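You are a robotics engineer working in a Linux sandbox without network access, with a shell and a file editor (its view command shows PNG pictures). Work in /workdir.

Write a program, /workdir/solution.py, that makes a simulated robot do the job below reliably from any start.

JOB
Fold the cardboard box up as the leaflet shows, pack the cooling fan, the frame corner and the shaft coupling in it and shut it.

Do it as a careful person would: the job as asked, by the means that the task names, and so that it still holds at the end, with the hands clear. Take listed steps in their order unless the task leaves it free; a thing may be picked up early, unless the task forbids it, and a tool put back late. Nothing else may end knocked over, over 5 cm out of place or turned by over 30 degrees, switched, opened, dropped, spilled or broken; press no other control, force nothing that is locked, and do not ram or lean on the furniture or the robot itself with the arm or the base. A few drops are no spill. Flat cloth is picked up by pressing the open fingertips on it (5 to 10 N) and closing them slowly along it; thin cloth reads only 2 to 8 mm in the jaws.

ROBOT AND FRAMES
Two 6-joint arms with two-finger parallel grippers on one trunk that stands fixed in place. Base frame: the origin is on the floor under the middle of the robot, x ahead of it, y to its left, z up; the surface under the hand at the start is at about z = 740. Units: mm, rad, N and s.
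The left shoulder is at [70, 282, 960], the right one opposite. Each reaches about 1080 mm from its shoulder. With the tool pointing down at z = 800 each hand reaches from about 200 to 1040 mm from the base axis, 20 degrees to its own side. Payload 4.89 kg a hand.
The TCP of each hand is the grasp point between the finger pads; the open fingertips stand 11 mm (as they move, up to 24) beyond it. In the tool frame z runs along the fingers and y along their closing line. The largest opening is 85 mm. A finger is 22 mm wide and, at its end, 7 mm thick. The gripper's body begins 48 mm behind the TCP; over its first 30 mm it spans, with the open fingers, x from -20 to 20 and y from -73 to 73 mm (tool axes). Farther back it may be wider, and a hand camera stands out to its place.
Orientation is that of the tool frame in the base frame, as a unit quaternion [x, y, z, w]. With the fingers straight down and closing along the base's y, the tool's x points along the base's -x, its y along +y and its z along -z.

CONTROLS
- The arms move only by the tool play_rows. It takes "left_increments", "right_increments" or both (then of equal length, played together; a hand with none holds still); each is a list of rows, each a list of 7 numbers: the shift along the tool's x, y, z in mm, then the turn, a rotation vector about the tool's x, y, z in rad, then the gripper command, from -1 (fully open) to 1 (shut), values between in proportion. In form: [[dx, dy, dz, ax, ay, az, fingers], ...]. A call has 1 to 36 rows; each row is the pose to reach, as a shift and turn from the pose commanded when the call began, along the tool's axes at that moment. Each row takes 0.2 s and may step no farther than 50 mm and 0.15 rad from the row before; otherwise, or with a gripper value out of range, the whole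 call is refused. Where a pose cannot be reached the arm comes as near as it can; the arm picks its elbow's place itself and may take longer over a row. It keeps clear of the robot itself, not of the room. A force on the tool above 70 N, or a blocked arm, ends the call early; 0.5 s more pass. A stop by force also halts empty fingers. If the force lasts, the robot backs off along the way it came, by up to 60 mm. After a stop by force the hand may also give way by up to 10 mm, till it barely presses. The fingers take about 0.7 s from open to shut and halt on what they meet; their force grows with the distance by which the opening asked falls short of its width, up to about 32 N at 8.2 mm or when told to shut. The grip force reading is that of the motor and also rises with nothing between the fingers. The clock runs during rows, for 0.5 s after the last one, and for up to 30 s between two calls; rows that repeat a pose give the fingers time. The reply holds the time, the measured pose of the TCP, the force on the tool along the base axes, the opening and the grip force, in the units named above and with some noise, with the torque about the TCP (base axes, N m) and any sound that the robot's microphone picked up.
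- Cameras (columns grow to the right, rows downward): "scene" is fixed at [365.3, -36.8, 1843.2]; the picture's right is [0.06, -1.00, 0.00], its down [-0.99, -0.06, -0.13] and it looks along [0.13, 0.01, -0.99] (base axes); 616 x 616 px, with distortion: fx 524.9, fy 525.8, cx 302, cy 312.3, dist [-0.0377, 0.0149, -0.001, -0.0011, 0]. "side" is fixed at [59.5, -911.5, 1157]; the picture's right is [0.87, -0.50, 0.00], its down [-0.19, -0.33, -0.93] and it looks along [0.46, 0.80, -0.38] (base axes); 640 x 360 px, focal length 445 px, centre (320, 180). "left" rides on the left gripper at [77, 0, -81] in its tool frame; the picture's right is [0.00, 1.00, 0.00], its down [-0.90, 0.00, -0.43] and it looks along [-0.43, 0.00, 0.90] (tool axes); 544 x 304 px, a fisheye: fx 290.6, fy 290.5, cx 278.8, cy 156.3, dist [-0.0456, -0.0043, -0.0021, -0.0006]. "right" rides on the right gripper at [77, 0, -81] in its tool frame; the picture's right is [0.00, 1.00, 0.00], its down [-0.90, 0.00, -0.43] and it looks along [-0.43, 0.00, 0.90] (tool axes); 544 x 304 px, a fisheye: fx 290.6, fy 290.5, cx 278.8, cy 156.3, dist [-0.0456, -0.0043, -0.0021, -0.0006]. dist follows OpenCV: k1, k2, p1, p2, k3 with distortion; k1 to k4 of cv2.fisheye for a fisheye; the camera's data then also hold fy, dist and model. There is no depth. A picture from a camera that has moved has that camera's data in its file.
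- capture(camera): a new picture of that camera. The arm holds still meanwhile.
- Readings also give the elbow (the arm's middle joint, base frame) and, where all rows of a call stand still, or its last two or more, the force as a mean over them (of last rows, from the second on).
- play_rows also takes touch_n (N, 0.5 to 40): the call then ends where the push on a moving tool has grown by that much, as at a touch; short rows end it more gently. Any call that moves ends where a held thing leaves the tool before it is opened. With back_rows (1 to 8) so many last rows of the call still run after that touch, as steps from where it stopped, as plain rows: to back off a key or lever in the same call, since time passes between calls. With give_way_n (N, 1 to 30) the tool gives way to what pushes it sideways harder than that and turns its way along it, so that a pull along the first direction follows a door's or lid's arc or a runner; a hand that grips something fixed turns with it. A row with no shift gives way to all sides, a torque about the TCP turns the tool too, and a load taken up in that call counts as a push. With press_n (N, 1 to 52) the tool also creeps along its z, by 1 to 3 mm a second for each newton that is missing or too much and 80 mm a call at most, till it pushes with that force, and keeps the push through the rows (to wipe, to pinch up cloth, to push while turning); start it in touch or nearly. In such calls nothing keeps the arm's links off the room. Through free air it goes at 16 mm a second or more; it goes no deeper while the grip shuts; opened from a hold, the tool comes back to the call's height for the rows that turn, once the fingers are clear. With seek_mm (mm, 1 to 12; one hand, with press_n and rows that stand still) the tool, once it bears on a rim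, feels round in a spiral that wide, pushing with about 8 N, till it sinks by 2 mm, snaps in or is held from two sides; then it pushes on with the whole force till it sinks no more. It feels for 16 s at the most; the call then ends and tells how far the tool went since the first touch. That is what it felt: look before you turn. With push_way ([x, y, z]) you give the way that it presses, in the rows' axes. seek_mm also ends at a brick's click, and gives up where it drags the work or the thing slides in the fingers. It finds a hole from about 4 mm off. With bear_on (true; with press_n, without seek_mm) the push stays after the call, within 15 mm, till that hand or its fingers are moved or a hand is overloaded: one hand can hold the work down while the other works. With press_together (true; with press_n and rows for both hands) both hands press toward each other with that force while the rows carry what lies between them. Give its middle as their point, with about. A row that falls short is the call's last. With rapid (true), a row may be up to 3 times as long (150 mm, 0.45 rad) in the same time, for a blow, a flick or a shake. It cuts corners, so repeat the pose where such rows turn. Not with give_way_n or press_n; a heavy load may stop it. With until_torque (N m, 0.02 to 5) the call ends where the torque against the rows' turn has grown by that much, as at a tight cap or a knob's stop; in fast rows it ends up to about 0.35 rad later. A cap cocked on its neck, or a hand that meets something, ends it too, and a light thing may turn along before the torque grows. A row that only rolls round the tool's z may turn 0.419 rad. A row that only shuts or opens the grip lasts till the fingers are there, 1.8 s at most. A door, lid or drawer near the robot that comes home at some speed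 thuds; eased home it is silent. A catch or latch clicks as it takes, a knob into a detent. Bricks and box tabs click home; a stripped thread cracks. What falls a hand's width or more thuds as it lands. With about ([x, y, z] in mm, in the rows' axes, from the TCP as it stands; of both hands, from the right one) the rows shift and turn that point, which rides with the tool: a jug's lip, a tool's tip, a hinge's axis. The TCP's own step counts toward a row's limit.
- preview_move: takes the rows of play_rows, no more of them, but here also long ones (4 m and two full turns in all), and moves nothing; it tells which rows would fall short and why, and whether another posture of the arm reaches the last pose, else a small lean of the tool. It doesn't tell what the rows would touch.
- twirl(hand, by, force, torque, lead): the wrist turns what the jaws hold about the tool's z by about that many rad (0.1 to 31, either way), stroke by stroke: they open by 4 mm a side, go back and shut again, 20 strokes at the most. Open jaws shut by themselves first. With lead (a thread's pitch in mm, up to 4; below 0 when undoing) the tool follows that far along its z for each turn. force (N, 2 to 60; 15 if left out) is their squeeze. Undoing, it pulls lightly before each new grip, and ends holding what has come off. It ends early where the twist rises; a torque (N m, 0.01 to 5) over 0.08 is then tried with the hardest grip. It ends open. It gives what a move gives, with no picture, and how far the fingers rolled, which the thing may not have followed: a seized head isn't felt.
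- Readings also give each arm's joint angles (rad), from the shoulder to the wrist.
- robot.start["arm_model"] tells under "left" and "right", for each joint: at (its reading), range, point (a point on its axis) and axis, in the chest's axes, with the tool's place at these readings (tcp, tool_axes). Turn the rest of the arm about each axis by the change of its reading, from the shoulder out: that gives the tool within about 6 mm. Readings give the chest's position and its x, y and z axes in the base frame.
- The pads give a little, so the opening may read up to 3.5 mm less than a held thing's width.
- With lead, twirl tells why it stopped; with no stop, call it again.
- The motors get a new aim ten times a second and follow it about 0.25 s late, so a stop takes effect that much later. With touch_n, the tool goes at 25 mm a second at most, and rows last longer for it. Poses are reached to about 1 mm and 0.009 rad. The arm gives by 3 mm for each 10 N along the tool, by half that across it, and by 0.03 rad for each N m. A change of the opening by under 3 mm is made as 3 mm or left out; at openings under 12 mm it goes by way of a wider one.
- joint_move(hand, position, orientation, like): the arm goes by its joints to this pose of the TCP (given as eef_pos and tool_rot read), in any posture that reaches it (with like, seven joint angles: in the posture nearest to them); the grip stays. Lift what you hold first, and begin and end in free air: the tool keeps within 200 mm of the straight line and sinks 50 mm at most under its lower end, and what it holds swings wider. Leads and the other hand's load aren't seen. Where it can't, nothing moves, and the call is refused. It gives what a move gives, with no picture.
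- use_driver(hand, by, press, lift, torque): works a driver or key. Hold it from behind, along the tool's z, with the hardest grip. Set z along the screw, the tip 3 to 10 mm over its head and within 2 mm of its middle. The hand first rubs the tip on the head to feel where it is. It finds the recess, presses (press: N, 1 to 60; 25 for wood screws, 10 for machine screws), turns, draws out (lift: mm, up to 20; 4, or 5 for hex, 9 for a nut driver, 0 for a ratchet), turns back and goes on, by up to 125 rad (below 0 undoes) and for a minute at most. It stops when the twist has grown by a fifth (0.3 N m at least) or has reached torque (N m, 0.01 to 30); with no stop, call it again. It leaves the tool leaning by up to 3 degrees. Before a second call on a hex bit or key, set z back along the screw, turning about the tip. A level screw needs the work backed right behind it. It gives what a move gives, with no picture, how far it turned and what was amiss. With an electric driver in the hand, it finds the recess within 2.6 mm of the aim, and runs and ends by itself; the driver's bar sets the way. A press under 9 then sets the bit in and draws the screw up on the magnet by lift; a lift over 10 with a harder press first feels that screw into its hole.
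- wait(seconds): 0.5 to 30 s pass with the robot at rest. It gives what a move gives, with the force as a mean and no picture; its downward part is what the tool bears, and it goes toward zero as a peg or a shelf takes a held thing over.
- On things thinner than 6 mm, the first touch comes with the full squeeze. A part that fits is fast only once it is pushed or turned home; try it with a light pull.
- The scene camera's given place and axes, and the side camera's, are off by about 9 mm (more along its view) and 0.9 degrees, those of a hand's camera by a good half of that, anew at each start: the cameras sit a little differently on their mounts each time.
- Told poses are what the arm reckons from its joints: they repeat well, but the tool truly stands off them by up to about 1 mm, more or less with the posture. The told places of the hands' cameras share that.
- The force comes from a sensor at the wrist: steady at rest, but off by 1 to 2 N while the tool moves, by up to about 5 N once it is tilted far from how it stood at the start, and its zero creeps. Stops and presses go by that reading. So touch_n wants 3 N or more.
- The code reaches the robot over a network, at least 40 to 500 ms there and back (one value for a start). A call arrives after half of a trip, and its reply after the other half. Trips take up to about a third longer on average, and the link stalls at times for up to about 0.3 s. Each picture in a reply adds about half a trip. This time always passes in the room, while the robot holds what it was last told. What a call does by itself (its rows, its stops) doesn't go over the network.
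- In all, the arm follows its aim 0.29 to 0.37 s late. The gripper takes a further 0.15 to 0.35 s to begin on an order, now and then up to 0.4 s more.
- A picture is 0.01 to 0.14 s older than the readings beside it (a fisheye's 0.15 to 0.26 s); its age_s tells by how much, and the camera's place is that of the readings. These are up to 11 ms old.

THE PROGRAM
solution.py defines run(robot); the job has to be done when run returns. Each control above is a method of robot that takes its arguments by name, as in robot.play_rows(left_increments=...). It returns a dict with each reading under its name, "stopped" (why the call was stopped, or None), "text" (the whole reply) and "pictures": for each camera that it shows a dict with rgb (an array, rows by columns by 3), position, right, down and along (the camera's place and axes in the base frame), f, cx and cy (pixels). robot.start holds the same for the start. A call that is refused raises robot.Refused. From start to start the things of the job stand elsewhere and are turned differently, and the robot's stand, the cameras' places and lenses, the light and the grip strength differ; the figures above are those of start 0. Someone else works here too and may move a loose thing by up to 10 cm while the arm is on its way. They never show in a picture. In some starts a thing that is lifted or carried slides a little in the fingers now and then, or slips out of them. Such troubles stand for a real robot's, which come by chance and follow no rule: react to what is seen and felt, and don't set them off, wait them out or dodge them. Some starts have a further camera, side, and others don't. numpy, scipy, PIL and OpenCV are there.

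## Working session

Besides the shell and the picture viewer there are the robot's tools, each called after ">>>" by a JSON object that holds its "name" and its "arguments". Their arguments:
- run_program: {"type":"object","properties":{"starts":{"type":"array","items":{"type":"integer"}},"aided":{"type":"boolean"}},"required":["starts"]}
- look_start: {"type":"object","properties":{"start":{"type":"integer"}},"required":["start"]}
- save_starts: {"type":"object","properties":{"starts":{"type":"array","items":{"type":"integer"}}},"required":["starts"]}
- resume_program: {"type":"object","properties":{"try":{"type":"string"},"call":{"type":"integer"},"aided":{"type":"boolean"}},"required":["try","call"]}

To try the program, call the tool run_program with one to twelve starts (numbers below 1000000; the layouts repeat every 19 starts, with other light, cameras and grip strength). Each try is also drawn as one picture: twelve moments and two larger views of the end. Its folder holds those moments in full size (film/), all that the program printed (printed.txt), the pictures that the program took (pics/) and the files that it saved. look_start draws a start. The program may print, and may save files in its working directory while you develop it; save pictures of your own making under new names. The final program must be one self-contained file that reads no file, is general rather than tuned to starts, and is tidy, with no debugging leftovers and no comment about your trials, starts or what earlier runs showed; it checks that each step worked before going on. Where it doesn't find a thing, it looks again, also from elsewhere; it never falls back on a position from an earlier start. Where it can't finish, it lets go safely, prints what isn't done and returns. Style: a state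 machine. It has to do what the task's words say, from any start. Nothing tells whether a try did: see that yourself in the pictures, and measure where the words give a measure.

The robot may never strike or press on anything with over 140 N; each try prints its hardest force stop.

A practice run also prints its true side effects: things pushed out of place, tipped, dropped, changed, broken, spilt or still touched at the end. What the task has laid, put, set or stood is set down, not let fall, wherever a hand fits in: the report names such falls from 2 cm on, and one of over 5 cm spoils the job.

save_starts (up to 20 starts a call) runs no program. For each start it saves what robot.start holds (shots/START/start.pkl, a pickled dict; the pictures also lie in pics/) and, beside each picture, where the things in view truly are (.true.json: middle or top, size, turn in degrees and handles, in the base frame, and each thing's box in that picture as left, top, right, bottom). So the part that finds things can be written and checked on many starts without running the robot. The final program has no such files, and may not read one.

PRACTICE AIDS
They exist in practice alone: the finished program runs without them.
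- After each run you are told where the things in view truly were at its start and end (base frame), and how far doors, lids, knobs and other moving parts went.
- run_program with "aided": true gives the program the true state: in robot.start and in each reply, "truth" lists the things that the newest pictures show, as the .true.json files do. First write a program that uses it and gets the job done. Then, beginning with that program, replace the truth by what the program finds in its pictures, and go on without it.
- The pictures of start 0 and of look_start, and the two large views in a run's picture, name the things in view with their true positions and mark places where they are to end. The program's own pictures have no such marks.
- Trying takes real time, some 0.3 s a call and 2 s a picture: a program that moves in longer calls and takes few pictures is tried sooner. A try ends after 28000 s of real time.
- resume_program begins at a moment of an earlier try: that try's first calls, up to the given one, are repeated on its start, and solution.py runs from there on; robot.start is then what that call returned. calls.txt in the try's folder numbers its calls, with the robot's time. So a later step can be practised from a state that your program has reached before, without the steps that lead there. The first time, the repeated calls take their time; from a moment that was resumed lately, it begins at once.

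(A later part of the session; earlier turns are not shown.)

```bash
cd /workdir && sed -n 1,330p src/p4.py
```

```text
# ---------------------------------------------------------------------------------------------
# Where to lay the box for a step

class Planner:
    """Finds places for the box that leave room for the fingers and keep the wrists in reach."""

    WRIST, WANTED = 260, 8

    def __init__(self, arms, site):
        self.arms, self.site = arms, site

    def body_margin(self, shape, poses):
        outline = np.vstack(panel_outlines(shape))[::2, :2]
        middle = np.array([(-60.0, 60), (-60, -60), (-50, -250)])
        return np.minimum(self.site.least(self.site.room, poses, outline) - 5,
                          self.site.least(self.site.footing, poses, middle))

    def work_margin(self, task, poses):
        site = self.site
        margins = [site.least(site.room, poses, outline_points(zone, 12)[0]) for zone in task.zones]
        margins += [site.least(site.footing, poses, probe[None]) - 12 for probe in task.probes]
        for hand, path in key_poses(task).items():
            for to in path:
                wrist = (to.tip - to.axes[:, 2] * self.WRIST)[:2]
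                at = placed(np.transpose(poses), np.tile(wrist, (len(poses), 1)))
                margins.append(at[:, 0] - 170)
                margins += [np.linalg.norm(at - base, axis=1) - (270 if name == hand else 240)
                            for name, base in self.arms.bases.items()]
        return np.min(margins, 0)

    def will_do(self, state, pose, margin):
        task = TASKS[state]
        return self.work_margin(task, [pose])[0] >= margin and self.arms.can_reach(pose, key_poses(task))

    def best_place(self, state, shape, pose, margin):
        """The place that suits this step and as many of the next ones as may be, or None."""
        turns = (-20, -10, 0, 10, 20) if shape else (pose[2],)
        grid = np.meshgrid(np.arange(320, 700, 10), pose[1] + np.arange(-200, 301, 10), turns)
        poses = np.stack(grid, -1).reshape(-1, 3)
        score = -0.1 * np.linalg.norm(poses[:, :2] - pose[:2], axis=1) - 3 * abs(poses[:, 2]) * bool(shape)
        later, least = dict(shape), None
        for step, task in TASKS.items():
            if step.value < state.value:
                continue
            room = np.minimum(self.body_margin(later, poses), self.work_margin(task, poses))
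            later.update(task.result)
            if least is None:
                least, suits = room, room >= self.WANTED
                score += 200 * np.minimum(room, self.WANTED + margin)
            elif shape:
                suits &= room >= self.WANTED
                least = np.where(suits, np.minimum(least, room), least)
                score += 100 * suits
        score += 2 * np.minimum(least, 25)
        lowest = min(0, self.body_margin(shape, [pose])[0] - 3)
        refused = []
        for k in np.argsort(-score)[:1500]:
            if any(np.abs(poses[k] - other).max() < 15 for other in refused):
                continue
            if self.body_margin(shape, np.linspace(pose, poses[k], 16)[1:]).min() < lowest:
                continue
            if self.arms.can_reach(poses[k], key_poses(TASKS[state])):
                return poses[k]
            refused.append(poses[k])
            if len(refused) >= 12:
                break
        return None


# ---------------------------------------------------------------------------------------------
# The job

class Job:
    """The state machine.  Each state does one step, checks it and names the next state."""

    ATTEMPTS, VIEW_HEIGHT, CARRY_HEIGHT = 5, 235, 74

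    def __init__(self, robot):
        self.robot, self.arms = robot, Arms(robot)
        self.cameras = {name: Camera(name) for name in ("scene", *HANDS)}
        self.site = Site()
        self.planner = Planner(self.arms, self.site)
        self.state, self.failures = State.SURVEY, Counter()
        self.pose, self.shape, self.left_limit = None, {}, np.inf
        self.held, self.carried = None, None
        self.hints, self.packed = {}, []
        self.steps = {
            State.SURVEY: self.survey,
            State.FAR_SIDE: lambda: self.fold_panel(FAR_SIDE),
            State.NEAR_SIDE: lambda: self.fold_panel(NEAR_SIDE),
            State.BACK_EARS: lambda: self.fold_ears("right", "back"),
            State.FRONT_EARS: lambda: self.fold_ears("left", "front"),
            State.FRONT_WALL: self.raise_front_wall,
            State.INNER_WALL: self.lock_inner_wall,
            State.FAR_WING: lambda: self.fold_panel(FAR_WING),
            State.NEAR_WING: lambda: self.fold_panel(NEAR_WING),
            State.FLAP: lambda: self.fold_panel(FLAP),
            State.BACK_WALL: self.raise_back_wall,
            State.PACK: self.pack_part,
            State.SHUT: self.shut_lid,
        }

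    def run(self):
        while self.state is not State.DONE:
            try:
                self.state = self.steps[self.state]()
            except (Trouble, self.robot.Refused) as trouble:
                print(f"{self.state.name}: {trouble}")
                self.failures[self.state, len(self.packed)] += 1
                self.recover()
                if self.setbacks() >= self.ATTEMPTS:
                    left = [step.name for step in self.steps if step.value >= self.state.value]
                    print("Not done:", ", ".join(left))
                    return
        print("The box is folded, packed and shut.")

    def next_state(self):
        return State(self.state.value + 1)

    def setbacks(self):
        return self.failures[self.state, len(self.packed)]

    def recover(self):
        """Lets go of everything, draws both hands back and finds the box again."""
        for action in (self.put_down, self.withdraw, self.look):
            try:
                if self.pose is not None:
                    action()
            except (Trouble, self.robot.Refused) as trouble:
                print(f"While letting go: {trouble}")

    def withdraw(self):
        self.held = None
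        paths = {}
        for hand in HANDS:
            self.arms.sync(hand)
            tip, axes, width, _ = self.arms.now(hand)
            opening = min(85, self.arms.width(hand) + 16) if width == 0 and self.arms.width(hand) > 1.5 else width
            behind_lid = self.state is State.SHUT and hand == "right" and tip[2] < 150
            back = np.array([0, -330, 130]) if behind_lid else tip - axes[:, 2] * 20 + ZZ * 30
            paths[hand] = [To(width=opening), REST, To(back, rows=4), To((*back[:2], max(back[2], 130 + 110 * behind_lid)))]
        self.arms.play(paths, exact=False)

    # -- Looking ------------------------------------------------------------------------------

    def capture(self, name):
        return View(self.cameras[name], self.robot.capture(camera=name)["pictures"][name])

    def set_pose(self, pose):
        self.pose = self.arms.frame = np.array(pose, float)

    def view_pose(self, hand, roll=0):
        """From where a hand's camera sees its half of the box."""
        on_lid_half = self.state.value >= State.FAR_WING.value
        y = {"left": (120, 90), "right": (-190, -255)}[hand][on_lid_half]
        axes = turn(ZZ, roll) @ DOWN
        tip = np.array([0, y, self.VIEW_HEIGHT + 45 * (self.shape.get("lid", 0) > 15)]) + axes[:, 0] * 40
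        tip += turn(ZZ, -self.pose[2]) @ XX * max(0, 375 - placed(self.pose, tip)[0])
        return To(tip, axes, 85)

    def go_to_views(self, hands):
        paths = {}
        for hand in hands:
            here, there = self.arms.now(hand), self.view_pose(hand)
            if np.linalg.norm(here.tip - there.tip) > 25 or np.trace(here.axes.T @ there.axes) < 2.9:
                paths[hand] = [To((*here.tip[:2], max(here.tip[2], 110))), there]
        if paths:
            self.arms.travel(paths)

    def go_over_table(self, hand, spot, height):
        """Takes an empty hand to a spot of the base frame."""
        arms = self.arms
        arms.frame = np.zeros(3)
        try:
            tip = arms.now(hand).tip
            there = (spot[0], min(spot[1], self.left_limit), height)
            arms.travel({hand: [To((*tip[:2], max(tip[2], 110))), To(there, DOWN, 85)]})
        finally:
            arms.frame = self.pose

    def look(self, **creases):
        """Finds the box with the free hands' cameras.  The creases named are measured, each
        within the angles given; the angles found are returned."""
        for attempt in range(4):
            hands = [hand for hand in HANDS if not (self.held and self.held.hand == hand)
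                     and not (self.carried and hand == "left")]
            self.go_to_views(hands)
            views = [self.capture(hand) for hand in hands]
            fit = self.fit_box(views, self.pose, creases)
            if fit.quality < 0.75:
                guess = search_box(views, fit.shape, self.pose, 140, 30)
                fit = max(fit, self.fit_box(views, guess, creases), key=lambda f: f.quality)
            if fit.quality >= 0.6:
                far = np.linalg.norm(fit.pose[:2] - self.pose[:2]) > 45
                self.set_pose(fit.pose)
                self.shape.update({name: fit.shape[name] for name in creases})
                if not far:
                    return views
            elif self.held:
                self.release()
            elif attempt:
                self.set_pose(search_box([self.capture("scene")], self.shape, self.pose, 200, 45))
        raise Trouble("the box can't be made out")

    def fit_box(self, views, pose, creases):
        shape = dict(self.shape)
        for name, (low, high) in creases.items():
            shape[name] = scan_crease(views, shape, pose, name, range(low, high + 1, 5))
        return BoxFit(views, shape, pose)

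    def survey(self):
        """Finds the flat blank, calibrates the hands' cameras on it and maps the table."""
        arms = self.arms
        self.pose, arms.frame = None, np.zeros(3)
        back = 90 * bool(self.setbacks())
        tips = {hand: arms.now(hand).tip for hand in HANDS}
        arms.travel({hand: [To((*tip[:2], max(tip[2], 300)), width=85), To((max(tip[0] - back, 380), tip[1], 310))]
                     for hand, tip in tips.items()})
        scene = self.capture("scene")
        self.set_pose(search_box([scene], {}, np.array([480, -100, 0.0]), 400, 180))
        if abs(self.pose[2]) > 70:
            self.pose = None
            raise Trouble("no blank is seen lying with its front to the left")
        views = []
        for roll in (55, -55, 0):
            poses = {hand: self.view_pose(hand, roll * SIDE[hand]) for hand in HANDS}
            arms.travel({hand: [to._replace(tip=to.tip + ZZ * 60 * (not views)), to] for hand, to in poses.items()})
            views += [self.capture(hand) for hand in HANDS]
        cameras = [self.cameras[hand] for hand in HANDS]
        for camera in cameras:
            camera.fix = np.zeros(6)
        fit = BoxFit(views, {}, search_box(views[-2:], {}, self.pose, 140, 15), cameras, (14, 8, 4, 3))
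        if min(fit.qualities) < 0.7:
            raise Trouble("the views of the blank disagree")
        self.set_pose(fit.pose)
        for view in views:
            view.camera.tint = view.white
            self.site.add(view)
        self.left_limit = self.pose[1] + 500
        self.site.add_blank(self.pose)
        self.site.update()
        self.note_hints([scene, *views[::2]], placed(self.pose, (80, 330)), 330)
        return self.next_state()

    # -- Holding and shifting the box -----------------------------------------------------------

    def release(self):
        if self.held:
            hand, self.held = self.held.hand, None
            self.arms.sync(hand)
            tip = self.arms.now(hand).tip
            self.arms.travel({hand: [To(tip + ZZ * 25, rows=2), To((*tip[:2], 110))]})

    def prepare(self):
        """Lays the box where the state's step can be done, pins it there and looks once more."""
        task, arms = TASKS[self.state], self.arms
        self.make_room()
        hold = task.hold
        if hold is None:
            self.release()
            self.look()
        elif not self.held or self.held[:3] != hold[:3]:
            self.release()
            worker = next(hand for hand in HANDS if hand != hold.hand)
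            self.go_to_views([worker])
            tip = arms.now(hold.hand).tip
            arms.travel({hold.hand: [To((*tip[:2], max(tip[2], 110))), hold.at(120), hold.at(72)]})
            arms.lower(hold.hand, hold.at(16))
            if not -1 < arms.feel(hold.hand, hold.at(-6)).tip[2] < 12:
                raise Trouble("the holding hand is not on the card")
            arms.press(hold.hand, hold.force, bear_on=True)
            self.held = hold
            self.look()
            if not self.held or np.linalg.norm(arms.now(hold.hand).tip[:2] - (0, hold.y)) > 14:
                raise Trouble("the box has been moved")
        elif self.held != hold:
            arms.press(hold.hand, hold.force, bear_on=True)
            self.held = hold
            self.look()
        return task

    def make_room(self):
        margin = 6 * self.setbacks()
        turned = self.shape and abs(self.pose[2]) > 22
        if not turned and self.planner.will_do(self.state, self.pose, margin):
            return
        self.release()
        for _ in range(3):
            self.look()
            place = self.planner.best_place(self.state, self.shape, self.pose, margin)
            if place is None:
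                raise Trouble("there is no room for this step")
            if np.abs(place - self.pose).max() < 4:
                return
            (self.carry_box if self.shape else self.drag_blank)(place)
            self.look()
            if np.abs(place - self.pose).max() < 4 or self.planner.will_do(self.state, self.pose, 0):
                return

    def slide_path(self, to, place):
        """The path of a hand that keeps a pose on the box while that slides to a place."""
        back = turn(ZZ, -self.pose[2])
        return [To(back @ (placed(pose, to.tip) - (*self.pose[:2], TABLE_Z)), turn(ZZ, pose[2] - self.pose[2]) @ to.axes)
                for pose in np.linspace(self.pose, place, 13)[1:]]

    def drag_blank(self, place):
        """Slides the flat blank under the open fingertips, which creep a little on the card."""
        arms = self.arms
        arms.travel({"right": [To((0, -45, 110), DOWN, 85), To((0, -45, 45))]})
        arms.lower("right", To((0, -45, 12)))
        arms.feel("right", To((0, -45, -6)))
        arms.press("right", 15)
        arms.press("right", 15, self.slide_path(arms.now("right"), place + 0.15 * (place - self.pose)))
        self.set_pose(place)

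    def grip_wall(self, hand, to, thickness):
        self.arms.travel({hand: [to._replace(tip=to.tip + ZZ * 85), to._replace(tip=to.tip + ZZ * 33)]})
        self.arms.lower(hand, to)
        self.arms.grip(hand, thickness - 2.5, thickness + 4, "wall")

    def carry_box(self, place):
        """Slides the box over the table by one of its walls."""
        arms = self.arms
        if self.shape.get("inner", 0) > 80:
            hand, other, grip, thickness = "left", "right", To(np.array([0, EAR_Y, 35]), DOWN, 40), 10
        else:
            hand, other, grip, thickness = "right", "left", To(np.array([98, 0, 37]), CROSS["right"], 40), 4
        y = max(place[1] * SIDE[other], self.pose[1] * SIDE[other]) + (300 if other == "left" else 400)
        self.go_over_table(other, (450, y * SIDE[other]), self.VIEW_HEIGHT)
        self.grip_wall(hand, grip, thickness)
```

```bash
cd /workdir && sed -n 330,622p src/p4.py
```

```text
        self.grip_wall(hand, grip, thickness)
        arms.move(hand, *self.slide_path(grip, place), REST, exact=False)
        self.set_pose(place)
        arms.move(hand, To(width=35), REST, To((*grip.tip[:2], 110)))

    # -- Folding --------------------------------------------------------------------------------

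    def get_under(self, fold, lifted, force=16, radius=None):
        """Brings the pad under a panel's edge.  A panel that lies flat is first lifted by the
        friction of the pad pressed against that edge, so that its crease keeps a gap open."""
        arms, hand, length = self.arms, fold.hand, fold.length
        arms.travel({hand: [fold.pad(length + 7, 110, 8), fold.pad(length + 7, 48, 8)]})
        arms.lower(hand, fold.pad(length + 7, 8, 8))
        table = fold.pad_of(arms.feel(hand, fold.pad(length + 7, -7, 8)))[1]
        if not lifted:
            arms.press(hand, force, [fold.pad(length + 4, table, 8), REST], way=-fold.way)
            out, up = fold.pad_of(arms.now(hand))
            if abs(out + 0.17 * force - length) > 6 or arms.force(hand) @ fold.way < 0.4 * force:
                raise Trouble(f"the edge of the {fold.name} panel is not felt")
            give = 0.33 * force
            r = (radius or length) - give
            arms.move(hand, *[fold.pad(out - r + r * cs(a)[0], up + r * cs(a)[1], 8)
                              for a in np.linspace(0, fold.lift, 7)[1:]])
            out, up = fold.pad_of(arms.now(hand))
            arms.move(hand, fold.pad(out + give + 6, up, 8), fold.pad(length + 8, 0.6 * up, 14))
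        arms.move(hand, fold.pad(length + 8, table + 6, 20), fold.pad(length + 8, table + 2.5, 20), REST,
                  fold.pad(length - 3, table + 2, 20, rows=2))

    def fold_panel(self, fold):
        task = self.prepare()
        self.get_under(fold, self.shape.get(fold.name, 0) > 12)
        up = [fold.pushing(a) for a in (15, 22, 30, 40, 50, 60, 70, 80, 90)]
        over = [fold.pushing(a) for a in np.linspace(90, fold.bend, 7)[1:]]
        back = [fold.pushing(a) for a in np.linspace(fold.bend, 90, 5)[1:]]
        again = [*back[:2], *over[3:], To(rows=fold.dwell)] * (fold.strokes - 1)
        self.arms.move(fold.hand, *up, REST, *over, To(rows=fold.dwell), *again, *back,
                       fold.pad(15, fold.radius + 2), fold.pad(15, 90))
        before, self.shape = self.shape, {**self.shape, **task.result}
        try:
            self.look(**{fold.name: (0, 120)})
        except Trouble:
            self.shape = before
            raise
        angle = self.shape[fold.name]
        if not fold.rest[0] <= angle <= fold.rest[1]:
            self.shape = before if angle < 12 else {**(self.shape if angle > 60 else before), fold.name: angle}
            raise Trouble(f"the {fold.name} panel stands at {angle:.0f} degrees")
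        return self.next_state()

    def fold_ears(self, hand, end):
        """Takes each ear by its faces and bends it well past square, as it springs back."""
        arms, sy = self.arms, SIDE[hand]
        self.prepare()
        for side, sx in (("far", 1), ("near", -1)):
            name = f"{side} {end} ear"
            if self.shape[name] > 75:
                continue
            start = max(self.shape[name], -22)
            arms.travel({hand: [ear_pose(sx, sy, start, 45, 100), ear_pose(sx, sy, start, 45, 68)]})
            arms.lower(hand, ear_pose(sx, sy, start, 45))
            arms.grip(hand, 1.2, 7, name)
            arms.move(hand, *[ear_pose(sx, sy, a) for a in np.linspace(start, 158, 26)[1:]], To(rows=5))
            arms.check_grip(hand, 1.2, 7, name)
            self.shape[name] = TASKS[self.state].result[name]
            arms.move(hand, *[ear_pose(sx, sy, a) for a in np.linspace(158, 90, 11)[1:]],
                      To(width=25), REST, slowly(ear_pose(sx, sy, 90, 25, 95), 2))
        self.look()
        return self.next_state()

    def raise_front_wall(self):
        """Lifts the front wall by the inner wall that hangs on it, and leads that over the ears."""
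        task = self.prepare()
        self.get_under(INNER_WALL, False, force=13, radius=64)

        def at(y, z, tilt=0):
            return INNER_WALL.pad(y - INNER_WALL.crease, z, tilt)

        self.arms.move("left", at(194, 11, 20), at(191, 22, 20), at(184, 35, 20), REST, at(170, 50, 20),
                       at(151, 69, 14), at(130, 85, 7), at(107, 95), at(82, 98), REST,
                       at(62, 94), at(48, 82), at(42, 68), To(rows=5),
                       at(48, 82), at(62, 94), at(82, 102), at(105, 108), at(120, 125), To((0, 110, 170)))
        self.shape.update(task.result)
        self.look(front=(0, 90))
        if self.shape["front"] < 25:
            self.shape.update(front=0, rim=0, inner=0)
            raise Trouble("the front wall has not come up")
        return self.next_state()

    def tuck_inner_wall(self):
        """The inner finger rolls the inner wall over the ears and sweeps its tabs to their slots,
        where it drags them down.  The outer finger backs the front wall, never past upright."""
        arms, hand = self.arms, "left"
        if self.shape["inner"] < 30:
            over = [peg_pose(150, 140, 20, 60), peg_pose(148, 82, 20, 60, 3), peg_pose(120, 85, 20, 60),
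                    peg_pose(92, 85, 20, 60), peg_pose(68, 78, 20, 60), REST, peg_pose(58, 72, 20, 60),
                    peg_pose(53, 64, 20, 60)]
        else:
            over = [peg_pose(100, 150, 35, 70), peg_pose(90, 78, 35, 70, 3), peg_pose(29, 84, 35, 70, 6), REST]
        arms.travel({hand: over[:1]})
        arms.move(hand, *over[1:], peg_pose(51, 56, 14, 36, 4), REST, peg_pose(52, 40, 5, 34, 3),
                  peg_pose(52, 18, 0, 34, 4), peg_pose(52, 12, 0, 34, 2), REST)
        self.shape.update(front=50, rim=46, inner=65)
        arms.move(hand, *[peg_pose(y, 12, 0, width, 3) for y, width in ((57, 29), (62, 24), (67, 19), (71, 13))],
                  peg_pose(78, 12, 0, 13, 6), REST, peg_pose(80, 0, 0, 13, 9), REST)
        arms.move(hand, peg_pose(72, 6, 0, 13, 2), To(width=30), REST, To((0, EAR_Y, 100)))

    def lock_inner_wall(self):
        """Tucks the inner wall in and presses the rim square; the tabs are heard to click home."""
        arms, hand = self.arms, "left"
        task = self.prepare()
        if self.shape["front"] < 78:
            arms.clicks = 0
            self.tuck_inner_wall()
            if arms.clicks < 2:
                self.look(front=(35, 90))
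                if self.shape["front"] < 78:
                    raise Trouble("the inner wall has sprung out again")
        self.shape.update(task.result)
        for x in (0, 53, -53):
            arms.travel({hand: [To((x, 77, 95), DOWN, 0), To((x, 77, 72))]})
            arms.feel(hand, To((x, 77, 50)))
            arms.press(hand, 10)
            height = arms.now(hand).tip[2]
            arms.press(hand, 33, [To(rows=8)])
            arms.move(hand, To((x, 77, 90), rows=3))
            if arms.clicks >= 2:
                break
        self.look(front=(35, 90))
        if self.shape["front"] < 78 or (arms.clicks < 2 and height > 61):
            self.shape.update(rim=46, inner=65)
            raise Trouble("the tabs have not gone home")
        return self.next_state()

    def raise_back_wall(self):
        """With the front wall held, raises lid and back wall by the far wing."""
        arms = self.arms
        task = self.prepare()
        start = self.shape.get("back", 0)
        self.grip_wall("left", FRONT_GRIP, 10)
        arms.travel({"right": [To((88, -260, 110 + 2 * start), lean(-YY, 20) @ CROSS["left"], 40), wing_pose(start, 40, 50)]})
        arms.lower("right", wing_pose(start, 40))
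        arms.grip("right", 1.2, 7, "wing")
        arms.move("right", *[wing_pose(a) for a in np.linspace(start, 92, 16)[1:]], To(rows=20))
        arms.move("right", *[wing_pose(a) for a in np.linspace(92, 42, 8)[1:]], REST, To(width=40), REST,
                  wing_pose(42, 40, 45), To((90, -190, 230), lean(-YY, 10) @ CROSS["left"]))
        arms.move("left", To(width=40), REST, To((-60, EAR_Y, 110)))
        self.shape.update(task.result)
        self.look(back=(0, 90), lid=(0, 30))
        if self.shape["back"] < 25:
            raise Trouble("the back wall has not come up")
        return self.next_state()

    # -- Packing --------------------------------------------------------------------------------

    def sight(self, view, part, centre, reach):
        hidden = cv2.dilate(view.box_mask(self.shape, self.pose), disc(3))
        return PartFinder(view, hidden, centre, reach).find(part)

    def note_hints(self, views, centre, reach):
        """Remembers where the parts are best seen; each is looked for again before it is taken."""
        for part in PARTS:
            best = max((self.sight(view, part, centre, reach) for view in views), key=lambda s: s.score)
            if best.score > 0.22 and part not in self.packed:
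                self.hints[part] = best.at

    def view_table(self, at, height):
        """A picture of a spot of the table (base frame) by the left hand's camera."""
        self.go_over_table("left", (max(at[0] - 0.3 * height, 340), at[1]), height)
        return self.capture("left")

    def find_part(self, part):
        for attempt in range(6):
            if attempt in (2, 4) or part not in self.hints:
                self.hints.pop(part, None)
                views = [self.view_table(placed(self.pose, (0, 160 + 50 * attempt)), 270), self.capture("scene")]
                self.note_hints(views, placed(self.pose, (30, 200)), 360)
            if part in self.hints:
                hint = self.hints[part]
                seen = self.sight(self.view_table(hint, 155 + 70 * (attempt % 2)), part, hint, 170)
                if seen.score > 0.3:
                    self.hints[part] = seen.at
                    if np.linalg.norm(seen.at - hint) > 30 or attempt % 2:
                        seen = self.sight(self.view_table(seen.at, 155), part, seen.at, 45)
                    if seen.score > 0.42:
                        self.hints[part] = seen.at
                        return seen
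        raise Trouble(f"the {part.name} is not found")

    def grip_turn(self, part, seen):
        """The roll at which the open fingers stand farthest from the other things."""
        others = [at for other, at in self.hints.items() if other is not part and other not in self.packed]
        rolls = np.arange(-60, 61, 15) if part is COUPLING else wrap(seen.turn + np.array([0, 90]), 180)

        def worth(roll):
            fingers = placed((*seen.at, roll), [(0, 45), (0, -45)])
            gaps = [np.linalg.norm(fingers - at, axis=1).min() for at in others]
            return min([70, *gaps]) - 0.15 * abs(roll)

        return max(rolls, key=worth)

    def pick(self, part):
        arms, hand = self.arms, "left"
        seen = self.find_part(part)
        arms.frame = np.r_[seen.at, self.grip_turn(part, seen)]
        try:
            opening = part.size + 26
            arms.travel({hand: [To((0, 0, 110), DOWN, opening), To((0, 0, 56))]})
            arms.lower(hand, To((0, 0, 16)))
            ground = arms.feel(hand, To((0, 0, -7))).tip[2]
            arms.move(hand, To((0, 0, ground + 4)), To((0, 0, ground + 2.5), width=part.size + 8), REST)
            arms.move(hand, To((0, 0, ground + 1.5), width=0), REST, REST)
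            arms.check_grip(hand, part.size - 6 if part is not CORNER else 22, max(part.size + 4, 33), part.name)
            self.carried = part
            arms.move(hand, To((0, 0, 30), rows=3), To((0, 0, self.CARRY_HEIGHT)), carrying=True)
            arms.check_grip(hand, 17, 46, part.name)
        finally:
            arms.frame = self.pose

    def set_down(self, at):
        """Lowers the carried part at a spot of the box frame till it stands, and lets go."""
        arms, hand = self.arms, "left"
        if not arms.move(hand, To((*at, 16)), touch_n=5, carrying=True):
            arms.feel(hand, To((*at, -12)), carrying=True)
        tip = arms.now(hand).tip
        if tip[2] > 20:
            arms.move(hand, To((*at, self.CARRY_HEIGHT)), carrying=True)
            raise Trouble(f"something is in the way of the {self.carried.name}")
        opening = arms.width(hand) + 14
        rise = finger_length(0) - finger_length(opening)
        arms.move(hand, To(tip + ZZ * (0.5 + rise), width=opening), REST, REST)
        self.carried = None
        arms.move(hand, To((*at, 50), rows=3), To((*at, 110)))

    def put_down(self):
        """Sets a part that is still in the hand back where it was taken from."""
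        part, arms = self.carried, self.arms
        if part and arms.width("left") > 12:
            arms.frame = np.r_[self.hints[part], 0]
            try:
                tip = arms.now("left").tip
                arms.travel({"left": [To((*tip[:2], self.CARRY_HEIGHT)), To((0, 0, self.CARRY_HEIGHT))]})
                self.set_down((0, 0))
            finally:
                arms.frame = self.pose
        self.carried = None

    def pack_part(self):
        arms, hand = self.arms, "left"
        part = next(part for part in PARTS if part not in self.packed)
        self.pick(part)
        for _ in range(3):
            arms.move(hand, To((*part.slot, self.CARRY_HEIGHT), DOWN), REST, carrying=True, step=25)
            self.look()
            if np.linalg.norm(arms.now(hand).tip[:2] - part.slot) < 4:
                break
        arms.check_grip(hand, 17, 46, part.name)
        self.set_down(part.slot)
        self.view_table(self.pose, 170)
        self.packed.append(part)
        return self.state if len(self.packed) < len(PARTS) else self.next_state()

    # -- Shutting -------------------------------------------------------------------------------

    def shut_lid(self):
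        """The right hand brings the lid over while the left one first backs the box and then
        steers the flap in behind the front wall."""
        arms = self.arms
        task = self.prepare()
        back, lid = self.shape["back"] - 3, self.shape.get("lid", 0)
        arms.travel({"left": [front_pose(110, 110), front_pose(95, 70)],
                     "right": [To((0, -335, 240), lean(-YY, 30) @ DOWN, 0), To((0, -345, 160), lean(-YY, 60) @ DOWN),
                               To((0, -305, 90), lean(-YY, 75) @ DOWN)]})
        arms.play({"left": [front_pose(90, 48, 2), front_pose(83.5, 48, 2)],
                   "right": [push_pose(back, lid, 25, 100), push_pose(back, lid, 12), REST]})
        arms.move("right", *[push_pose(back + k * (90 - back), max(lid, 15 * k)) for k in (0.15, 0.4, 0.7, 1)],
                  push_pose(90, max(lid, 28)), push_pose(90, max(lid, 40)), REST,
                  cup_pose(42, rows=4), REST, cup_pose(50), cup_pose(58), REST)
        arms.move("left", front_pose(115, 55), front_pose(125, 110), flap_pose(58, 55, 15), REST)
        for stretch in ([(58, 55), (59, 65), (60, 75)], [(61, 85), (62, 95), (63, 105)],
                        [(66, 111), (69, 112)], [(73, 111), (77, 109)]):
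            arms.play({"left": [flap_pose(a, f, rows=2) for a, f in stretch] + [REST],
                       "right": [cup_pose(a, rows=2) for a, _ in stretch] + [REST]})
        arms.move("left", front_pose(90, 75), REST)
        arms.move("right", cup_pose(84, rows=2), cup_pose(91, rows=2), REST, cup_pose(91, 15, 3), REST)
        self.shape.update(task.result)
        self.look(lid=(40, 95), flap=(40, 90))
        if self.shape["lid"] + self.shape["back"] < 172:
            raise Trouble("the lid is not shut")
        return self.next_state()


def run(robot):
    Job(robot).run()
```

```bash
cd /workdir && cat src/p2.py
```

```text
# ---------------------------------------------------------------------------------------------
# Seeing

def sample(image, uv):
    uv = np.asarray(uv, np.float32)
    grid = uv if uv.ndim == 3 else uv[None]
    out = cv2.remap(image, grid[..., 0], grid[..., 1], cv2.INTER_LINEAR)
    return out if uv.ndim == 3 else out[0]


def fill(mask, polygon, value=1):
    cv2.fillPoly(mask, [np.round(np.asarray(polygon) * 16).astype(np.int32)], value, shift=4)


def disc(radius):
    return cv2.getStructuringElement(cv2.MORPH_ELLIPSE, (2 * radius + 1,) * 2)


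class Camera:
    """What is learnt of a camera: the error of its mount (mm, mrad) and the colour of white in it."""

    def __init__(self, name):
        self.name, self.fix, self.tint = name, np.zeros(6), None
        self.spread = [9, 9, 14, 12, 12, 12] if name == "scene" else [4, 4, 5, 7, 7, 7]


class View:
    """A picture, scaled so that the card is white, with the place it was taken from."""

    def __init__(self, camera, picture):
        self.camera, self.data = camera, picture
        self.position = np.array(picture["position"], float)
        self.axes = np.array([picture[k] for k in ("right", "down", "along")], float)
        rgb = np.asarray(picture["rgb"], np.float32)
        least = cv2.blur(rgb, (5, 5)).min(2)
        white = np.median(rgb[least >= np.percentile(least, 97)], 0)
        self.white = white if camera.tint is None else camera.tint * (white / camera.tint).max()
        self.rgb = (rgb / self.white).astype(np.float32)
        smooth = cv2.GaussianBlur(self.rgb, (0, 0), 0.6)
        low, high = smooth.min(2), smooth.max(2)
        neutral = np.minimum(low / 0.4, 1) - 2.5 * (high - low) / (high + 0.1)
        self.card = low - high / 2 + neutral / 2
        self.lit = (high > 0.25).astype(np.float32)
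        self.whiteness = np.clip((neutral - 0.68) * 5, -1, 1) * self.lit

    def colours(self):
        """Brightness, and how much bluer and greener than red each pixel is (log ratios)."""
        r, g, b = cv2.split(cv2.GaussianBlur(self.rgb, (0, 0), 1) + 0.02)
        return np.maximum(np.maximum(r, g), b), np.log(b / r), np.log(g / r)

    def project(self, points, fix=None):
        fix = self.camera.fix if fix is None else fix
        d = (np.asarray(points, float) - self.position) @ self.axes.T - fix[:3]
        x, y, z = np.moveaxis(d @ Rotation.from_rotvec(fix[3:] / 1000).as_matrix(), -1, 0)
        data = self.data
        k = data.get("dist", np.zeros(5))
        if data.get("model") == "fisheye":
            r = np.maximum(np.hypot(x, y), 1e-9)
            t = np.minimum(np.arctan2(r, z), 1.45)
            scale = t * (1 + t**2 * (k[0] + t**2 * (k[1] + t**2 * (k[2] + t**2 * k[3])))) / r
            a, b = x * scale, y * scale
        else:
            z = np.maximum(z, np.hypot(x, y) / 1.3)
            a, b = x / z, y / z
            r2 = a * a + b * b
            g = 1 + r2 * (k[0] + r2 * (k[1] + r2 * k[4]))
            a, b = (a * g + 2 * k[2] * a * b + k[3] * (r2 + 2 * a * a),
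                    b * g + k[2] * (r2 + 2 * b * b) + 2 * k[3] * a * b)
        return np.stack([data["cx"] + data["f"] * a, data["cy"] + data.get("fy", data["f"]) * b], -1)

    def from_above(self, image, centre, reach, cell, height=0):
        """The image laid on a level plane: rows run along the base's y, columns along its x."""
        steps = np.arange(-reach, reach + cell / 2, cell)
        x, y = np.meshgrid(centre[0] + steps, centre[1] + steps)
        return sample(image, self.project(np.stack([x, y, 0 * x + TABLE_Z + height], -1)))

    def cast(self, points):
        """Where points of the base frame seem to lie on the table."""
        ray = points - self.position
        return (self.position + ray * (TABLE_Z - self.position[2]) / ray[:, 2:])[:, :2]

    def facing(self, pose, axes, point):
        """The sine of the angle at which a panel is seen; negative from its outer side."""
        return unit(self.position - placed(pose, point)) @ turn(ZZ, pose[2]) @ axes[:, 2]

    def box_mask(self, shape, pose):
        mask = np.zeros(self.card.shape, np.uint8)
        for outline in panel_outlines(shape):
            fill(mask, self.project(placed(pose, outline)))
        return mask


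def search_box(views, shape, guess, reach, sweep):
    """Coarse pose of the box near a guess, by matching its silhouette with what is card-white."""
    cell, half = 4, 90
    plans = [view.from_above(view.whiteness, guess, reach + half * cell, cell, CARD) for view in views]
    outlines = panel_outlines(shape)
    best = (-np.inf, guess)
    for angle in guess[2] + np.arange(-sweep, sweep + 1, 3):
        scores = 0
        for view, plan in zip(views, plans):
            inside = np.zeros((2 * half + 1,) * 2, np.uint8)
            for outline in outlines:
                seen = view.cast(placed((guess[0], guess[1], angle), outline))
                fill(inside, (seen - guess[:2]) / cell + half)
            ring = cv2.dilate(inside, disc(5)) - inside
            template = inside / max(inside.sum(), 1) - ring / max(ring.sum(), 1)
            scores = scores + cv2.matchTemplate(plan, template.astype(np.float32), cv2.TM_CCORR)
        _, score, _, at = cv2.minMaxLoc(scores)
        if score > best[0]:
            best = (score, np.r_[guess[:2] + np.array(at) * cell - reach, wrap(angle)])
    return best[1]


def scan_crease(views, shape, pose, name, angles):
    """The angle of one crease at which the box's silhouette best covers what is card-white."""
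    scores = [sum((view.whiteness * view.box_mask({**shape, name: angle}, pose)).sum() for view in views)
              for angle in angles]
    return angles[int(np.argmax(scores))]


class EdgeMatch:
    """Points of the box's silhouette in a view, each with the card's edge found near it."""

    def __init__(self, view, shape, pose, span):
        self.view = view
        frames = panel_frames(shape)
        mask = view.box_mask(shape, pose)
        names, flat, at, normals = [], [], [], []
        for name, (points, ways) in EDGES.items():
            R, t = frames[name]
            facing = view.facing(pose, R, points.mean(0) @ R.T + t)
            if abs(facing) > 0.15 and name != "floor":
                face = points + ZZ * np.sign(facing) * CARD / 2
                seen, ahead = (view.project(placed(pose, p @ R.T + t)) for p in (face, face + ways))
                normal = (ahead - seen)[:, ::-1] * (1, -1)
                normal /= np.linalg.norm(normal, axis=1, keepdims=True).clip(1e-6)
                names += [name] * len(points)
                flat.append(face)
                at.append(seen)
                normals.append(normal * np.sign(cv2.contourArea(seen.astype(np.float32), oriented=True)))
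        flat, at, normals = np.vstack(flat), np.vstack(at), np.vstack(normals)

        def along_normal(image, steps):
            return sample(image, at[:, None] + np.asarray(steps)[:, None] * normals[:, None])

        keep = along_normal(mask, [2.5, 4, 6]).max(1) == 0
        keep &= along_normal(mask, [-2.5, -4]).min(1) == 1
        keep &= along_normal(view.lit, [-4, -2, 2, 4]).min(1) > 0.9
        steps = np.arange(-span - 2, span + 2.1, 0.5)
        profile = along_normal(view.card, steps)
        fall = sum(profile[:, k:k - 8 or None] * w
                   for k, w in enumerate([0.2, 0.3, 0.3, 0.2, 0, -0.2, -0.3, -0.3, -0.2]))
        steps = steps[4:-4]
        rows = np.arange(len(at))
        i = np.argmax((fall * (1 - 0.3 * (steps / span) ** 2))[:, 1:-1], 1) + 1
        before, peak, after = (fall[rows, i + k] for k in (-1, 0, 1))
        offset = steps[i] + np.clip(0.25 * (after - before) / (2 * peak - before - after).clip(1e-6), -0.5, 0.5)
        self.expected = keep.sum()
        keep &= peak > 0.15
        self.names, self.flat, self.normals = np.array(names)[keep], flat[keep], normals[keep]
        self.found = (at + offset[:, None] * normals)[keep]

    def errors(self, frames, pose, fix=None):
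        points = self.flat.copy()
        for name in set(self.names):
            rows = self.names == name
            points[rows] = points[rows] @ frames[name][0].T + frames[name][1]
        return ((self.view.project(placed(pose, points), fix) - self.found) * self.normals).sum(1)


class BoxFit:
    """Pose and crease angles that best explain the box's edges in some views.

    The mounts of the cameras in `calibrate` are corrected along with them.  `quality` is the
    share of the silhouette that lies on edges of card."""

    def __init__(self, views, shape, pose, calibrate=(), spans=(12, 6, 3)):
        bent = [name for name in shape if shape[name]]
        usual = np.r_[[shape[name] for name in bent], np.zeros(6 * len(calibrate))]
        spread = np.concatenate([[2.0] * len(bent)] + [camera.spread for camera in calibrate])
        values = np.concatenate([pose, usual[:len(bent)]] + [camera.fix for camera in calibrate])

        def unpack(v):
            return v[:3], dict(zip(bent, v[3:])), dict(zip(calibrate, v[3 + len(bent):].reshape(-1, 6)))

        def errors(v, scale):
            at, angles, fixes = unpack(v)
            frames = panel_frames(angles)
            e = np.concatenate([m.errors(frames, at, fixes.get(m.view.camera)) for m in matches])
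            soft = np.sign(e) * scale * np.sqrt(np.log1p((e / scale) ** 2))
            return np.r_[soft, (v[3:] - usual) / spread, (v[:3] - pose) / 50]

        self.pose, self.shape = np.array(pose, float), dict(shape)
        for span in spans:
            matches = [EdgeMatch(view, self.shape, self.pose, span) for view in views]
            values = least_squares(errors, values, args=(span / 3,), max_nfev=8, ftol=1e-3).x
            self.pose, self.shape, fixes = unpack(values)
            for camera, fix in fixes.items():
                camera.fix = fix
        frames = panel_frames(self.shape)
        matched = np.array([(abs(m.errors(frames, self.pose)) < 1.5).sum() for m in matches])
        expected = np.array([m.expected for m in matches])
        self.qualities = matched / np.maximum(expected, 50)
        self.quality = matched.sum() / max(expected.sum(), 50)


Part = namedtuple("Part", "name size height slot")
FAN = Part("cooling fan", 40, 20, (50, -4))
CORNER = Part("frame corner", 42, 28, (-2, -4))
COUPLING = Part("shaft coupling", 25, 30, (-52, -4))
PARTS = (FAN, CORNER, COUPLING)
Sighting = namedtuple("Sighting", "score at turn")


def ramp(values, zero, one):
    return np.clip((values - zero) / (one - zero), 0, 1).astype(np.float32)


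class PartFinder:
    """Scores each spot of the table round a centre for how much it looks like one of the parts."""

    CELL, HALF, STAND = 1.5, 24, 7

    def __init__(self, view, hidden, centre, reach):
        self.view, self.centre = view, np.asarray(centre[:2], float)
        self.reach = self.CELL * round(reach / self.CELL)
        self.shown = (1 - hidden).astype(np.float32)
        if view.camera.name in HANDS:
            rows, columns = np.indices(hidden.shape)
            self.shown *= (rows < 205) | ((abs(columns - view.data["cx"]) < 75) & (rows < 285))
        value, blue, green = view.colours()
        wood = min(np.percentile(blue, 35), -0.3)
        self.light = np.clip(np.log(value / np.median(value)), -1.1, 0.4).astype(np.float32)
        self.grey = ramp(blue, 0.72 * wood, 0.5 * wood) * ramp(blue, 0.11, 0.05) * ramp(green, 0.25, 0.15)
        self.red = ramp(green - blue / 2, -0.08, -0.2)
        self.x, self.y = np.meshgrid(*[np.arange(-self.HALF, self.HALF + 1) * self.CELL] * 2)
        self.radius = np.hypot(self.x, self.y)

    def plan(self, feature, *heights):
        """A feature from above, as far as it shows at all of these heights."""
        reach = self.reach + self.HALF * self.CELL
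        return np.min([self.view.from_above(feature * self.shown, self.centre, reach, self.CELL, self.STAND + z)
                       for z in heights], 0)

    @staticmethod
    def mean(plan, region):
        return cv2.matchTemplate(plan, (region / region.sum()).astype(np.float32), cv2.TM_CCORR)

    def squares(self):
        for angle in range(-45, 45, 3):
            c, s = cs(angle)
            yield angle, abs(c * self.x + s * self.y), abs(c * self.y - s * self.x)

    def fan(self):
        """A pale hub among black blades, in a dark square frame with four bright screws."""
        light = self.plan(self.light, FAN.height)
        hub = self.mean(light, self.radius < 7) - self.mean(light, abs(self.radius - 14) < 4)
        spots = cv2.morphologyEx(light, cv2.MORPH_TOPHAT, disc(3))
        for angle, a, b in self.squares():
            yield angle, 0.6 * hub + 0.5 * self.mean(spots, np.hypot(a - 16.3, b - 16.3) < 2)

    def corner(self):
        """A pale grey square."""
        around = (self.plan(self.grey, 3, 14) + self.plan(self.grey, 3, 14, CORNER.height)) / 2
        body = around * (1 - self.plan(ramp(self.light, -0.6, -0.9), 20))
        for angle, a, b in self.squares():
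            edge = np.maximum(a, b) - CORNER.size / 2
            inside = ramp(edge, self.CELL / 2, -self.CELL / 2)
            yield angle, self.mean(body, inside) - self.mean(around, (1 - inside) * (edge < 6))

    def coupling(self):
        """A grey disc with a dark bore, over a red ring."""
        light, grey = self.plan(self.light, COUPLING.height), self.plan(self.grey, COUPLING.height)
        red = self.plan(self.red, COUPLING.height / 2)
        bore = self.mean(light, abs(self.radius - 8.5) < 2.5) - self.mean(light, self.radius < 3.3)
        top = self.mean(grey, self.radius < 12.5) - self.mean(grey, abs(self.radius - 15.5) < 2.5)
        ringed = 0.45 + 0.55 * ramp(self.mean(red, self.radius < 18), 0, 0.05)
        band = ramp(self.mean(red, np.exp(-(self.radius / 9) ** 2)), 0, 0.4)
        yield 0, ringed * (0.5 * bore.clip(0, 1) + 0.4 * top.clip(0, 1)) + 0.3 * band

    def find(self, part):
        best = Sighting(-np.inf, self.centre, 0)
        for angle, scores in {FAN: self.fan, CORNER: self.corner, COUPLING: self.coupling}[part]():
            _, score, _, at = cv2.minMaxLoc(scores)
            if score > best.score:
                best = Sighting(score, self.centre + np.array(at) * self.CELL - self.reach, angle)
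        return best


class Site:
    """A map of the table: where it has been seen to be bare."""

    CELL, CORNER, SIZE = 4.0, np.array([0.0, -1000.0]), (500, 300)

    def __init__(self):
        rows, columns = np.indices(self.SIZE)
        self.points = np.stack([columns, rows], -1) * self.CELL + self.CORNER
        self.bare = np.zeros(self.SIZE, np.uint8)
        self.under_box = np.zeros(self.SIZE, np.uint8)

    def add(self, view):
        value, blue, green = view.colours()
        wood = (blue < -0.2) & (blue > -0.95) & (green < -0.04) & (green > -0.36) & (value > 0.42)
        mat = (green > 0.25) & (blue < green + 0.03) & (value > 0.2)
        seen = sample((wood | mat).astype(np.float32),
                      view.project(np.dstack([self.points, np.full(self.SIZE, TABLE_Z)])))
        near = np.linalg.norm(self.points - view.position[:2], axis=2) < 1.7 * (view.position[2] - TABLE_Z)
        self.bare |= cv2.morphologyEx(((seen > 0.5) & near).astype(np.uint8), cv2.MORPH_OPEN, disc(1))

    def add_blank(self, pose):
        for outline in panel_outlines({}):
            fill(self.under_box, (placed(pose, outline)[:, :2] - self.CORNER) / self.CELL)

    def depth(self, mask):
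        """Distance from a region's border, positive inside."""
        inner, outer = (cv2.distanceTransform(m.astype(np.uint8), cv2.DIST_L2, 5) for m in (mask, ~mask))
        return (inner - outer - np.where(mask, 0.5, -0.5)).astype(np.float32) * self.CELL

    def update(self):
        free = cv2.morphologyEx(self.bare | self.under_box, cv2.MORPH_CLOSE, disc(2))
        labels = cv2.connectedComponents(free)[1]
        free = labels == np.bincount(labels[self.under_box > 0]).argmax()
        table = np.zeros(self.SIZE, np.uint8)
        cv2.fillConvexPoly(table, cv2.convexHull(cv2.findNonZero(self.bare * free)), 1)
        before_edge = (np.cumsum(cv2.erode(table, disc(2)), 1) == 0) & table.any(1, keepdims=True)
        self.room, self.footing = self.depth(free | before_edge), self.depth(table > 0)

    def least(self, field, poses, points):
        """For each pose of the box, the least of a field over points of the box frame."""
        at = placed(np.asarray(poses, float).T[:, :, None], np.broadcast_to(points, (len(poses), *points.shape)))
        return sample(field, (at - self.CORNER) / self.CELL).min(1)
```

```bash
cd /workdir && cat dev/wrap.py mk.sh sm.sh pr.sh; cat dev/fitview.py; ls dev runs | head -100
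```

```text
# ======== development wrapper ========
import pickle, base64, zlib, time, builtins, traceback
np.set_printoptions(precision=1, suppress=True, linewidth=200)
_log = open("log.txt", "w", buffering=1)
def print(*a):
    _log.write(" ".join(str(x) for x in a) + "\n")
STOP = None
RESUME = None
VERBOSE = 1
HOOK = None
#CONFIG

class Proxy:
    def __init__(s, robot):
        s.r = robot; s.start = robot.start; s.Refused = robot.Refused; s.n = 0; s.T = {}; s.t = 0; s.seen = {}; s.job = None; s.pics = 0
        s.upd(robot.start)
    def upd(s, r):
        s.t = r.get("time_s", s.t)
        for t in r.get("truth") or []: s.T[t["name"].replace("cardboard box ", "")] = t
    def __getattr__(s, name):
        f = getattr(s.r, name)
        def g(**kw):
            r = f(**kw); s.n += 1; s.upd(r)
            if name == "capture": s.pics += 1
            if name == "play_rows":
                extra = [l for l in r["text"].split("\n") if l and not l.startswith(("left_", "right_", "chest", "time_s", "left joints", "right joints", "stops so far"))]
                e = " | ".join(extra).replace("; the commanded pose is now the measured one", "").replace("the force on the tool changed by as much as was asked; the commanded pose now lies on the row's line, as far along as the tool got", "touch")
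                if VERBOSE > 1 or (e and "touch" not in e):
                    a = s.job.arms; old = a.reading; a.reading = r; tip = lambda h: a.in_frame(*a.measured(h), min(85, max(0, a.width(h)))).tip
                    print(f"    #{s.n} {s.t:.0f}s", *[f"{h[0].upper()} {tip(h)} F{a.force(h)} w{a.width(h):.0f}" for h in HANDS if h + "_increments" in kw], e[:260], s.angles() if VERBOSE > 1 else "")
                    a.reading = old
            return r
        return g
    def angles(s):
        a = {n.replace(" wall", "").replace("left ", "F.").replace("right ", "N.").replace("wall top", "rim"): round(t["now"]) for n, t in s.T.items() if "now" in t and abs(t["now"] - s.seen.get(n, 0)) > 1.5}
        s.seen.update({n: t["now"] for n, t in s.T.items() if "now" in t and abs(t["now"] - s.seen.get(n, 0)) > 1.5})
        return " ".join(f"{k}={v}" for k, v in a.items())
    def box(s):
        b = s.T.get("cardboard box")
        return None if b is None else np.array([*b["centre"][:2], b["yaw"] % 360 - 180])

_BoxFit = BoxFit
class BoxFit(_BoxFit):
    def __init__(s, views, shape, pose, *a, **k):
        t = time.process_time()
        super().__init__(views, shape, pose, *a, **k)
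        b = PX.box()
        print(f"  #{PX.n} {PX.t:.0f}s fit {'+'.join(v.camera.name[0] for v in views)} q{s.quality:.2f} {np.round(s.qualities * 100)} {s.pose} moved {s.pose - pose}", f"err {s.pose - b}" if b is not None else "",
              {n: round(v) for n, v in s.shape.items() if abs(v - shape[n]) > 4} or "", PX.angles(), f"{time.process_time() - t:.1f}s")

class DevPlanner(Planner):
    def best_place(s, state, shape, pose, margin):
        t = time.process_time(); n = PX.n
        p = super().best_place(state, shape, pose, margin)
        print(f"  plan {state.name} from {pose} margin {s.work_margin(TASKS[state], [pose])} to {p}", "" if p is None else f"work {s.work_margin(TASKS[state], [p])} body {s.body_margin(shape, [p])}", f"{PX.n - n} previews {time.process_time() - t:.1f}s")
        return p
Planner = DevPlanner

class DevJob(Job):
    def sight(s, view, part, centre, reach):
        r = super().sight(view, part, centre, reach)
        t = PX.T.get(part.name)
        print(f"  sight {part.name} {view.camera.name} {r.score:.2f} {r.at} {r.turn}", "" if t is None else f"err {r.at - t['centre'][:2]} yaw {t.get('yaw')}")
        return r

def snapshot(job):
    d = {k: v for k, v in job.__dict__.items() if k not in ("robot", "arms", "planner", "steps", "site", "cameras", "state", "held", "hints", "packed", "failures", "carried", "empty_view")}
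    return dict(plain=d, state=job.state.name, held=job.held and tuple(job.held), hints={p.name: v for p, v in job.hints.items()}, packed=[p.name for p in job.packed],
                cams={n: (c.fix, c.tint) for n, c in job.cameras.items()}, site=(job.site.bare, job.site.under_box), aims=job.arms.aims, model=PX.start.get("arm_model"), chest=PX.start.get("chest position"))

def run(robot):
    global PX
    PX = Proxy(robot)
    snap = pickle.loads(zlib.decompress(base64.b64decode(RESUME))) if RESUME else None
    if snap: PX.start = {**robot.start, "arm_model": snap["model"], "chest position": snap["chest"]}
    job = PX.job = DevJob(PX)
    if snap:
        by = {p.name: p for p in PARTS}
        job.__dict__.update(snap["plain"]); job.state = State[snap["state"]]; job.held = snap["held"] and Hold(*snap["held"])
        job.hints = {by[n]: v for n, v in snap["hints"].items()}; job.packed = [by[n] for n in snap["packed"]]
        for n, (fix, tint) in snap["cams"].items(): job.cameras[n].fix, job.cameras[n].tint = fix, tint
        job.site.bare, job.site.under_box = snap["site"]; job.site.update()
        job.arms.aims = snap["aims"]; job.arms.frame = job.pose
    class Stop(BaseException): pass
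    def wrapped(state, step):
        def f():
            print(f"== {state.name} #{PX.n} {PX.t:.0f}s pics {PX.pics}", PX.angles())
            if job.pose is not None: open(f"snap_{PX.n}_{state.name}.b64", "wb").write(base64.b64encode(zlib.compress(pickle.dumps(snapshot(job)))))
            if STOP and state.name == STOP: raise Stop
            if HOOK: HOOK(job, state)
            return step()
        return f
    job.steps = {k: wrapped(k, v) for k, v in job.steps.items()}
    try: job.run()
    except Stop:
        if HOOK: HOOK(job, None)
    except Exception: print(traceback.format_exc())
    print(f"== end #{PX.n} {PX.t:.0f}s pics {PX.pics}", dict((k[0].name + str(k[1]), v) for k, v in job.failures.items() if v))
#!/bin/bash
# mk.sh [config lines]   dev build;  SNAP=file to resume;  EXTRA=file with hook code
cd /workdir
python3 - "$@" <<'P'
import sys,os
s=''.join(open(f'src/p{i}.py').read()+('\n' if i<4 else '') for i in (1,2,3,4))
c='\n'.join(sys.argv[1:])
if os.environ.get('SNAP'): c+=f"\nRESUME={open(os.environ['SNAP'],'rb').read()!r}"
if os.environ.get('EXTRA'): c+='\n'+open(os.environ['EXTRA']).read()
s+=open('dev/wrap.py').read().replace('#CONFIG',c)
open('solution.py','w').write(s); compile(s,'solution.py','exec')
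P
#!/bin/bash
# summary of a run's logs: sm.sh 033 [maxlines]
for d in $(ls -d /workdir/runs/$1_start* | sort -t t -k4 -V); do echo "## $(basename $d)"
grep -v "sight\|^    #" $d/log.txt | grep -v "fit.*q0.[789]\|fit.*q1" | awk '/^== [A-Z]/{printf "%s%s ", substr($2,1,7),$3; n=1; next} {if(n)print ""; n=0; print substr($0,1,170)}' | head -${2:-30}
grep "out of reach\|leant\|thud\|blocked\|limit" $d/log.txt | grep "^    #" | sed 's/\(#[0-9]*\).* w[0-9]* /\1 /; s/ out of reach, approached as far as the arm can//' | cut -c1-170 | head -6
done
#!/bin/bash
d=$(ls -d /workdir/runs/* | tail -${1:-1} | head -1); cat $d/log.txt; tail -5 $d/printed.txt
import sys,glob,pickle,zlib,base64,re; sys.path.insert(0,'/workdir'); sys.path.insert(0,'/workdir/tmp')
from sol import *
from dev.vt import *
np.set_printoptions(precision=1,suppress=True,linewidth=200)
def snap(run,state,k=0):
    f=sorted(glob.glob(f'/workdir/runs/{run}/snap_*_{state}.b64'),key=lambda f:int(f.split('snap_')[1].split('_')[0]))[k]
    sn=pickle.loads(zlib.decompress(base64.b64decode(open(f,'rb').read())))
    cams={h:Camera(h) for h in (*HANDS,'scene')}
    for h in cams: cams[h].fix,cams[h].tint=sn['cams'][h]
    sn['cameras']=cams; sn['n']=int(f.split('snap_')[1].split('_')[0]); return sn
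def handpics(run): return [f for f in sorted(glob.glob(f'/workdir/runs/{run}/pics/*.png')) if '/000_' not in f and 'side' not in f]
def view(sn,f): return View(sn['cameras'][f[:-4].split('_')[-1]],load(f))
def draw(v,shape,pose,z=2):
    im=cv2.resize(np.clip(v.rgb[...,::-1]*230,0,255).astype(np.uint8),None,fx=z,fy=z,interpolation=cv2.INTER_CUBIC)
    for o in panel_outlines(shape):
        for p in v.project(placed(pose,o)): cv2.circle(im,tuple(int(x) for x in (p+.5)*z),0,(255,0,0),-1)
    m=EdgeMatch(v,shape,pose,3); e=m.errors(panel_frames(shape),pose)
    for p,x in zip(m.found,e): cv2.circle(im,tuple(int(x) for x in (p+.5)*z),2,(0,200,0) if abs(x)<1.5 else (0,0,255),-1)
    return im[::-1,::-1]
dev:
e1.py
e10.py
e2.py
e3.py
e4.py
e5.py
e6.py
e7.py
e8.py
e9.py
fitview.py
lay.txt
lay_.py
lib.py
vt.py
wrap.py
x1.py

runs:
002_start0
003_start0
004_start0
005_start0
006_start0
007_start5
008_start5
009_start5
010_start5
011_start18
011_start5
012_start5
013_start5
014_start5
015_start5
016_start5
017_start5
018_start5
019_start5
020_start5
021_start5
022_start5
023_start5
024_start5
025_start0
025_start1
025_start10
025_start2
025_start3
025_start4
025_start6
025_start7
025_start8
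025_start9
026_start5
027_start5
027_start8
027_start9
028_start17
028_start5
028_start8
029_start5
030_start5
031_start5
032_start5
033_start5
033_start8
033_start9
```

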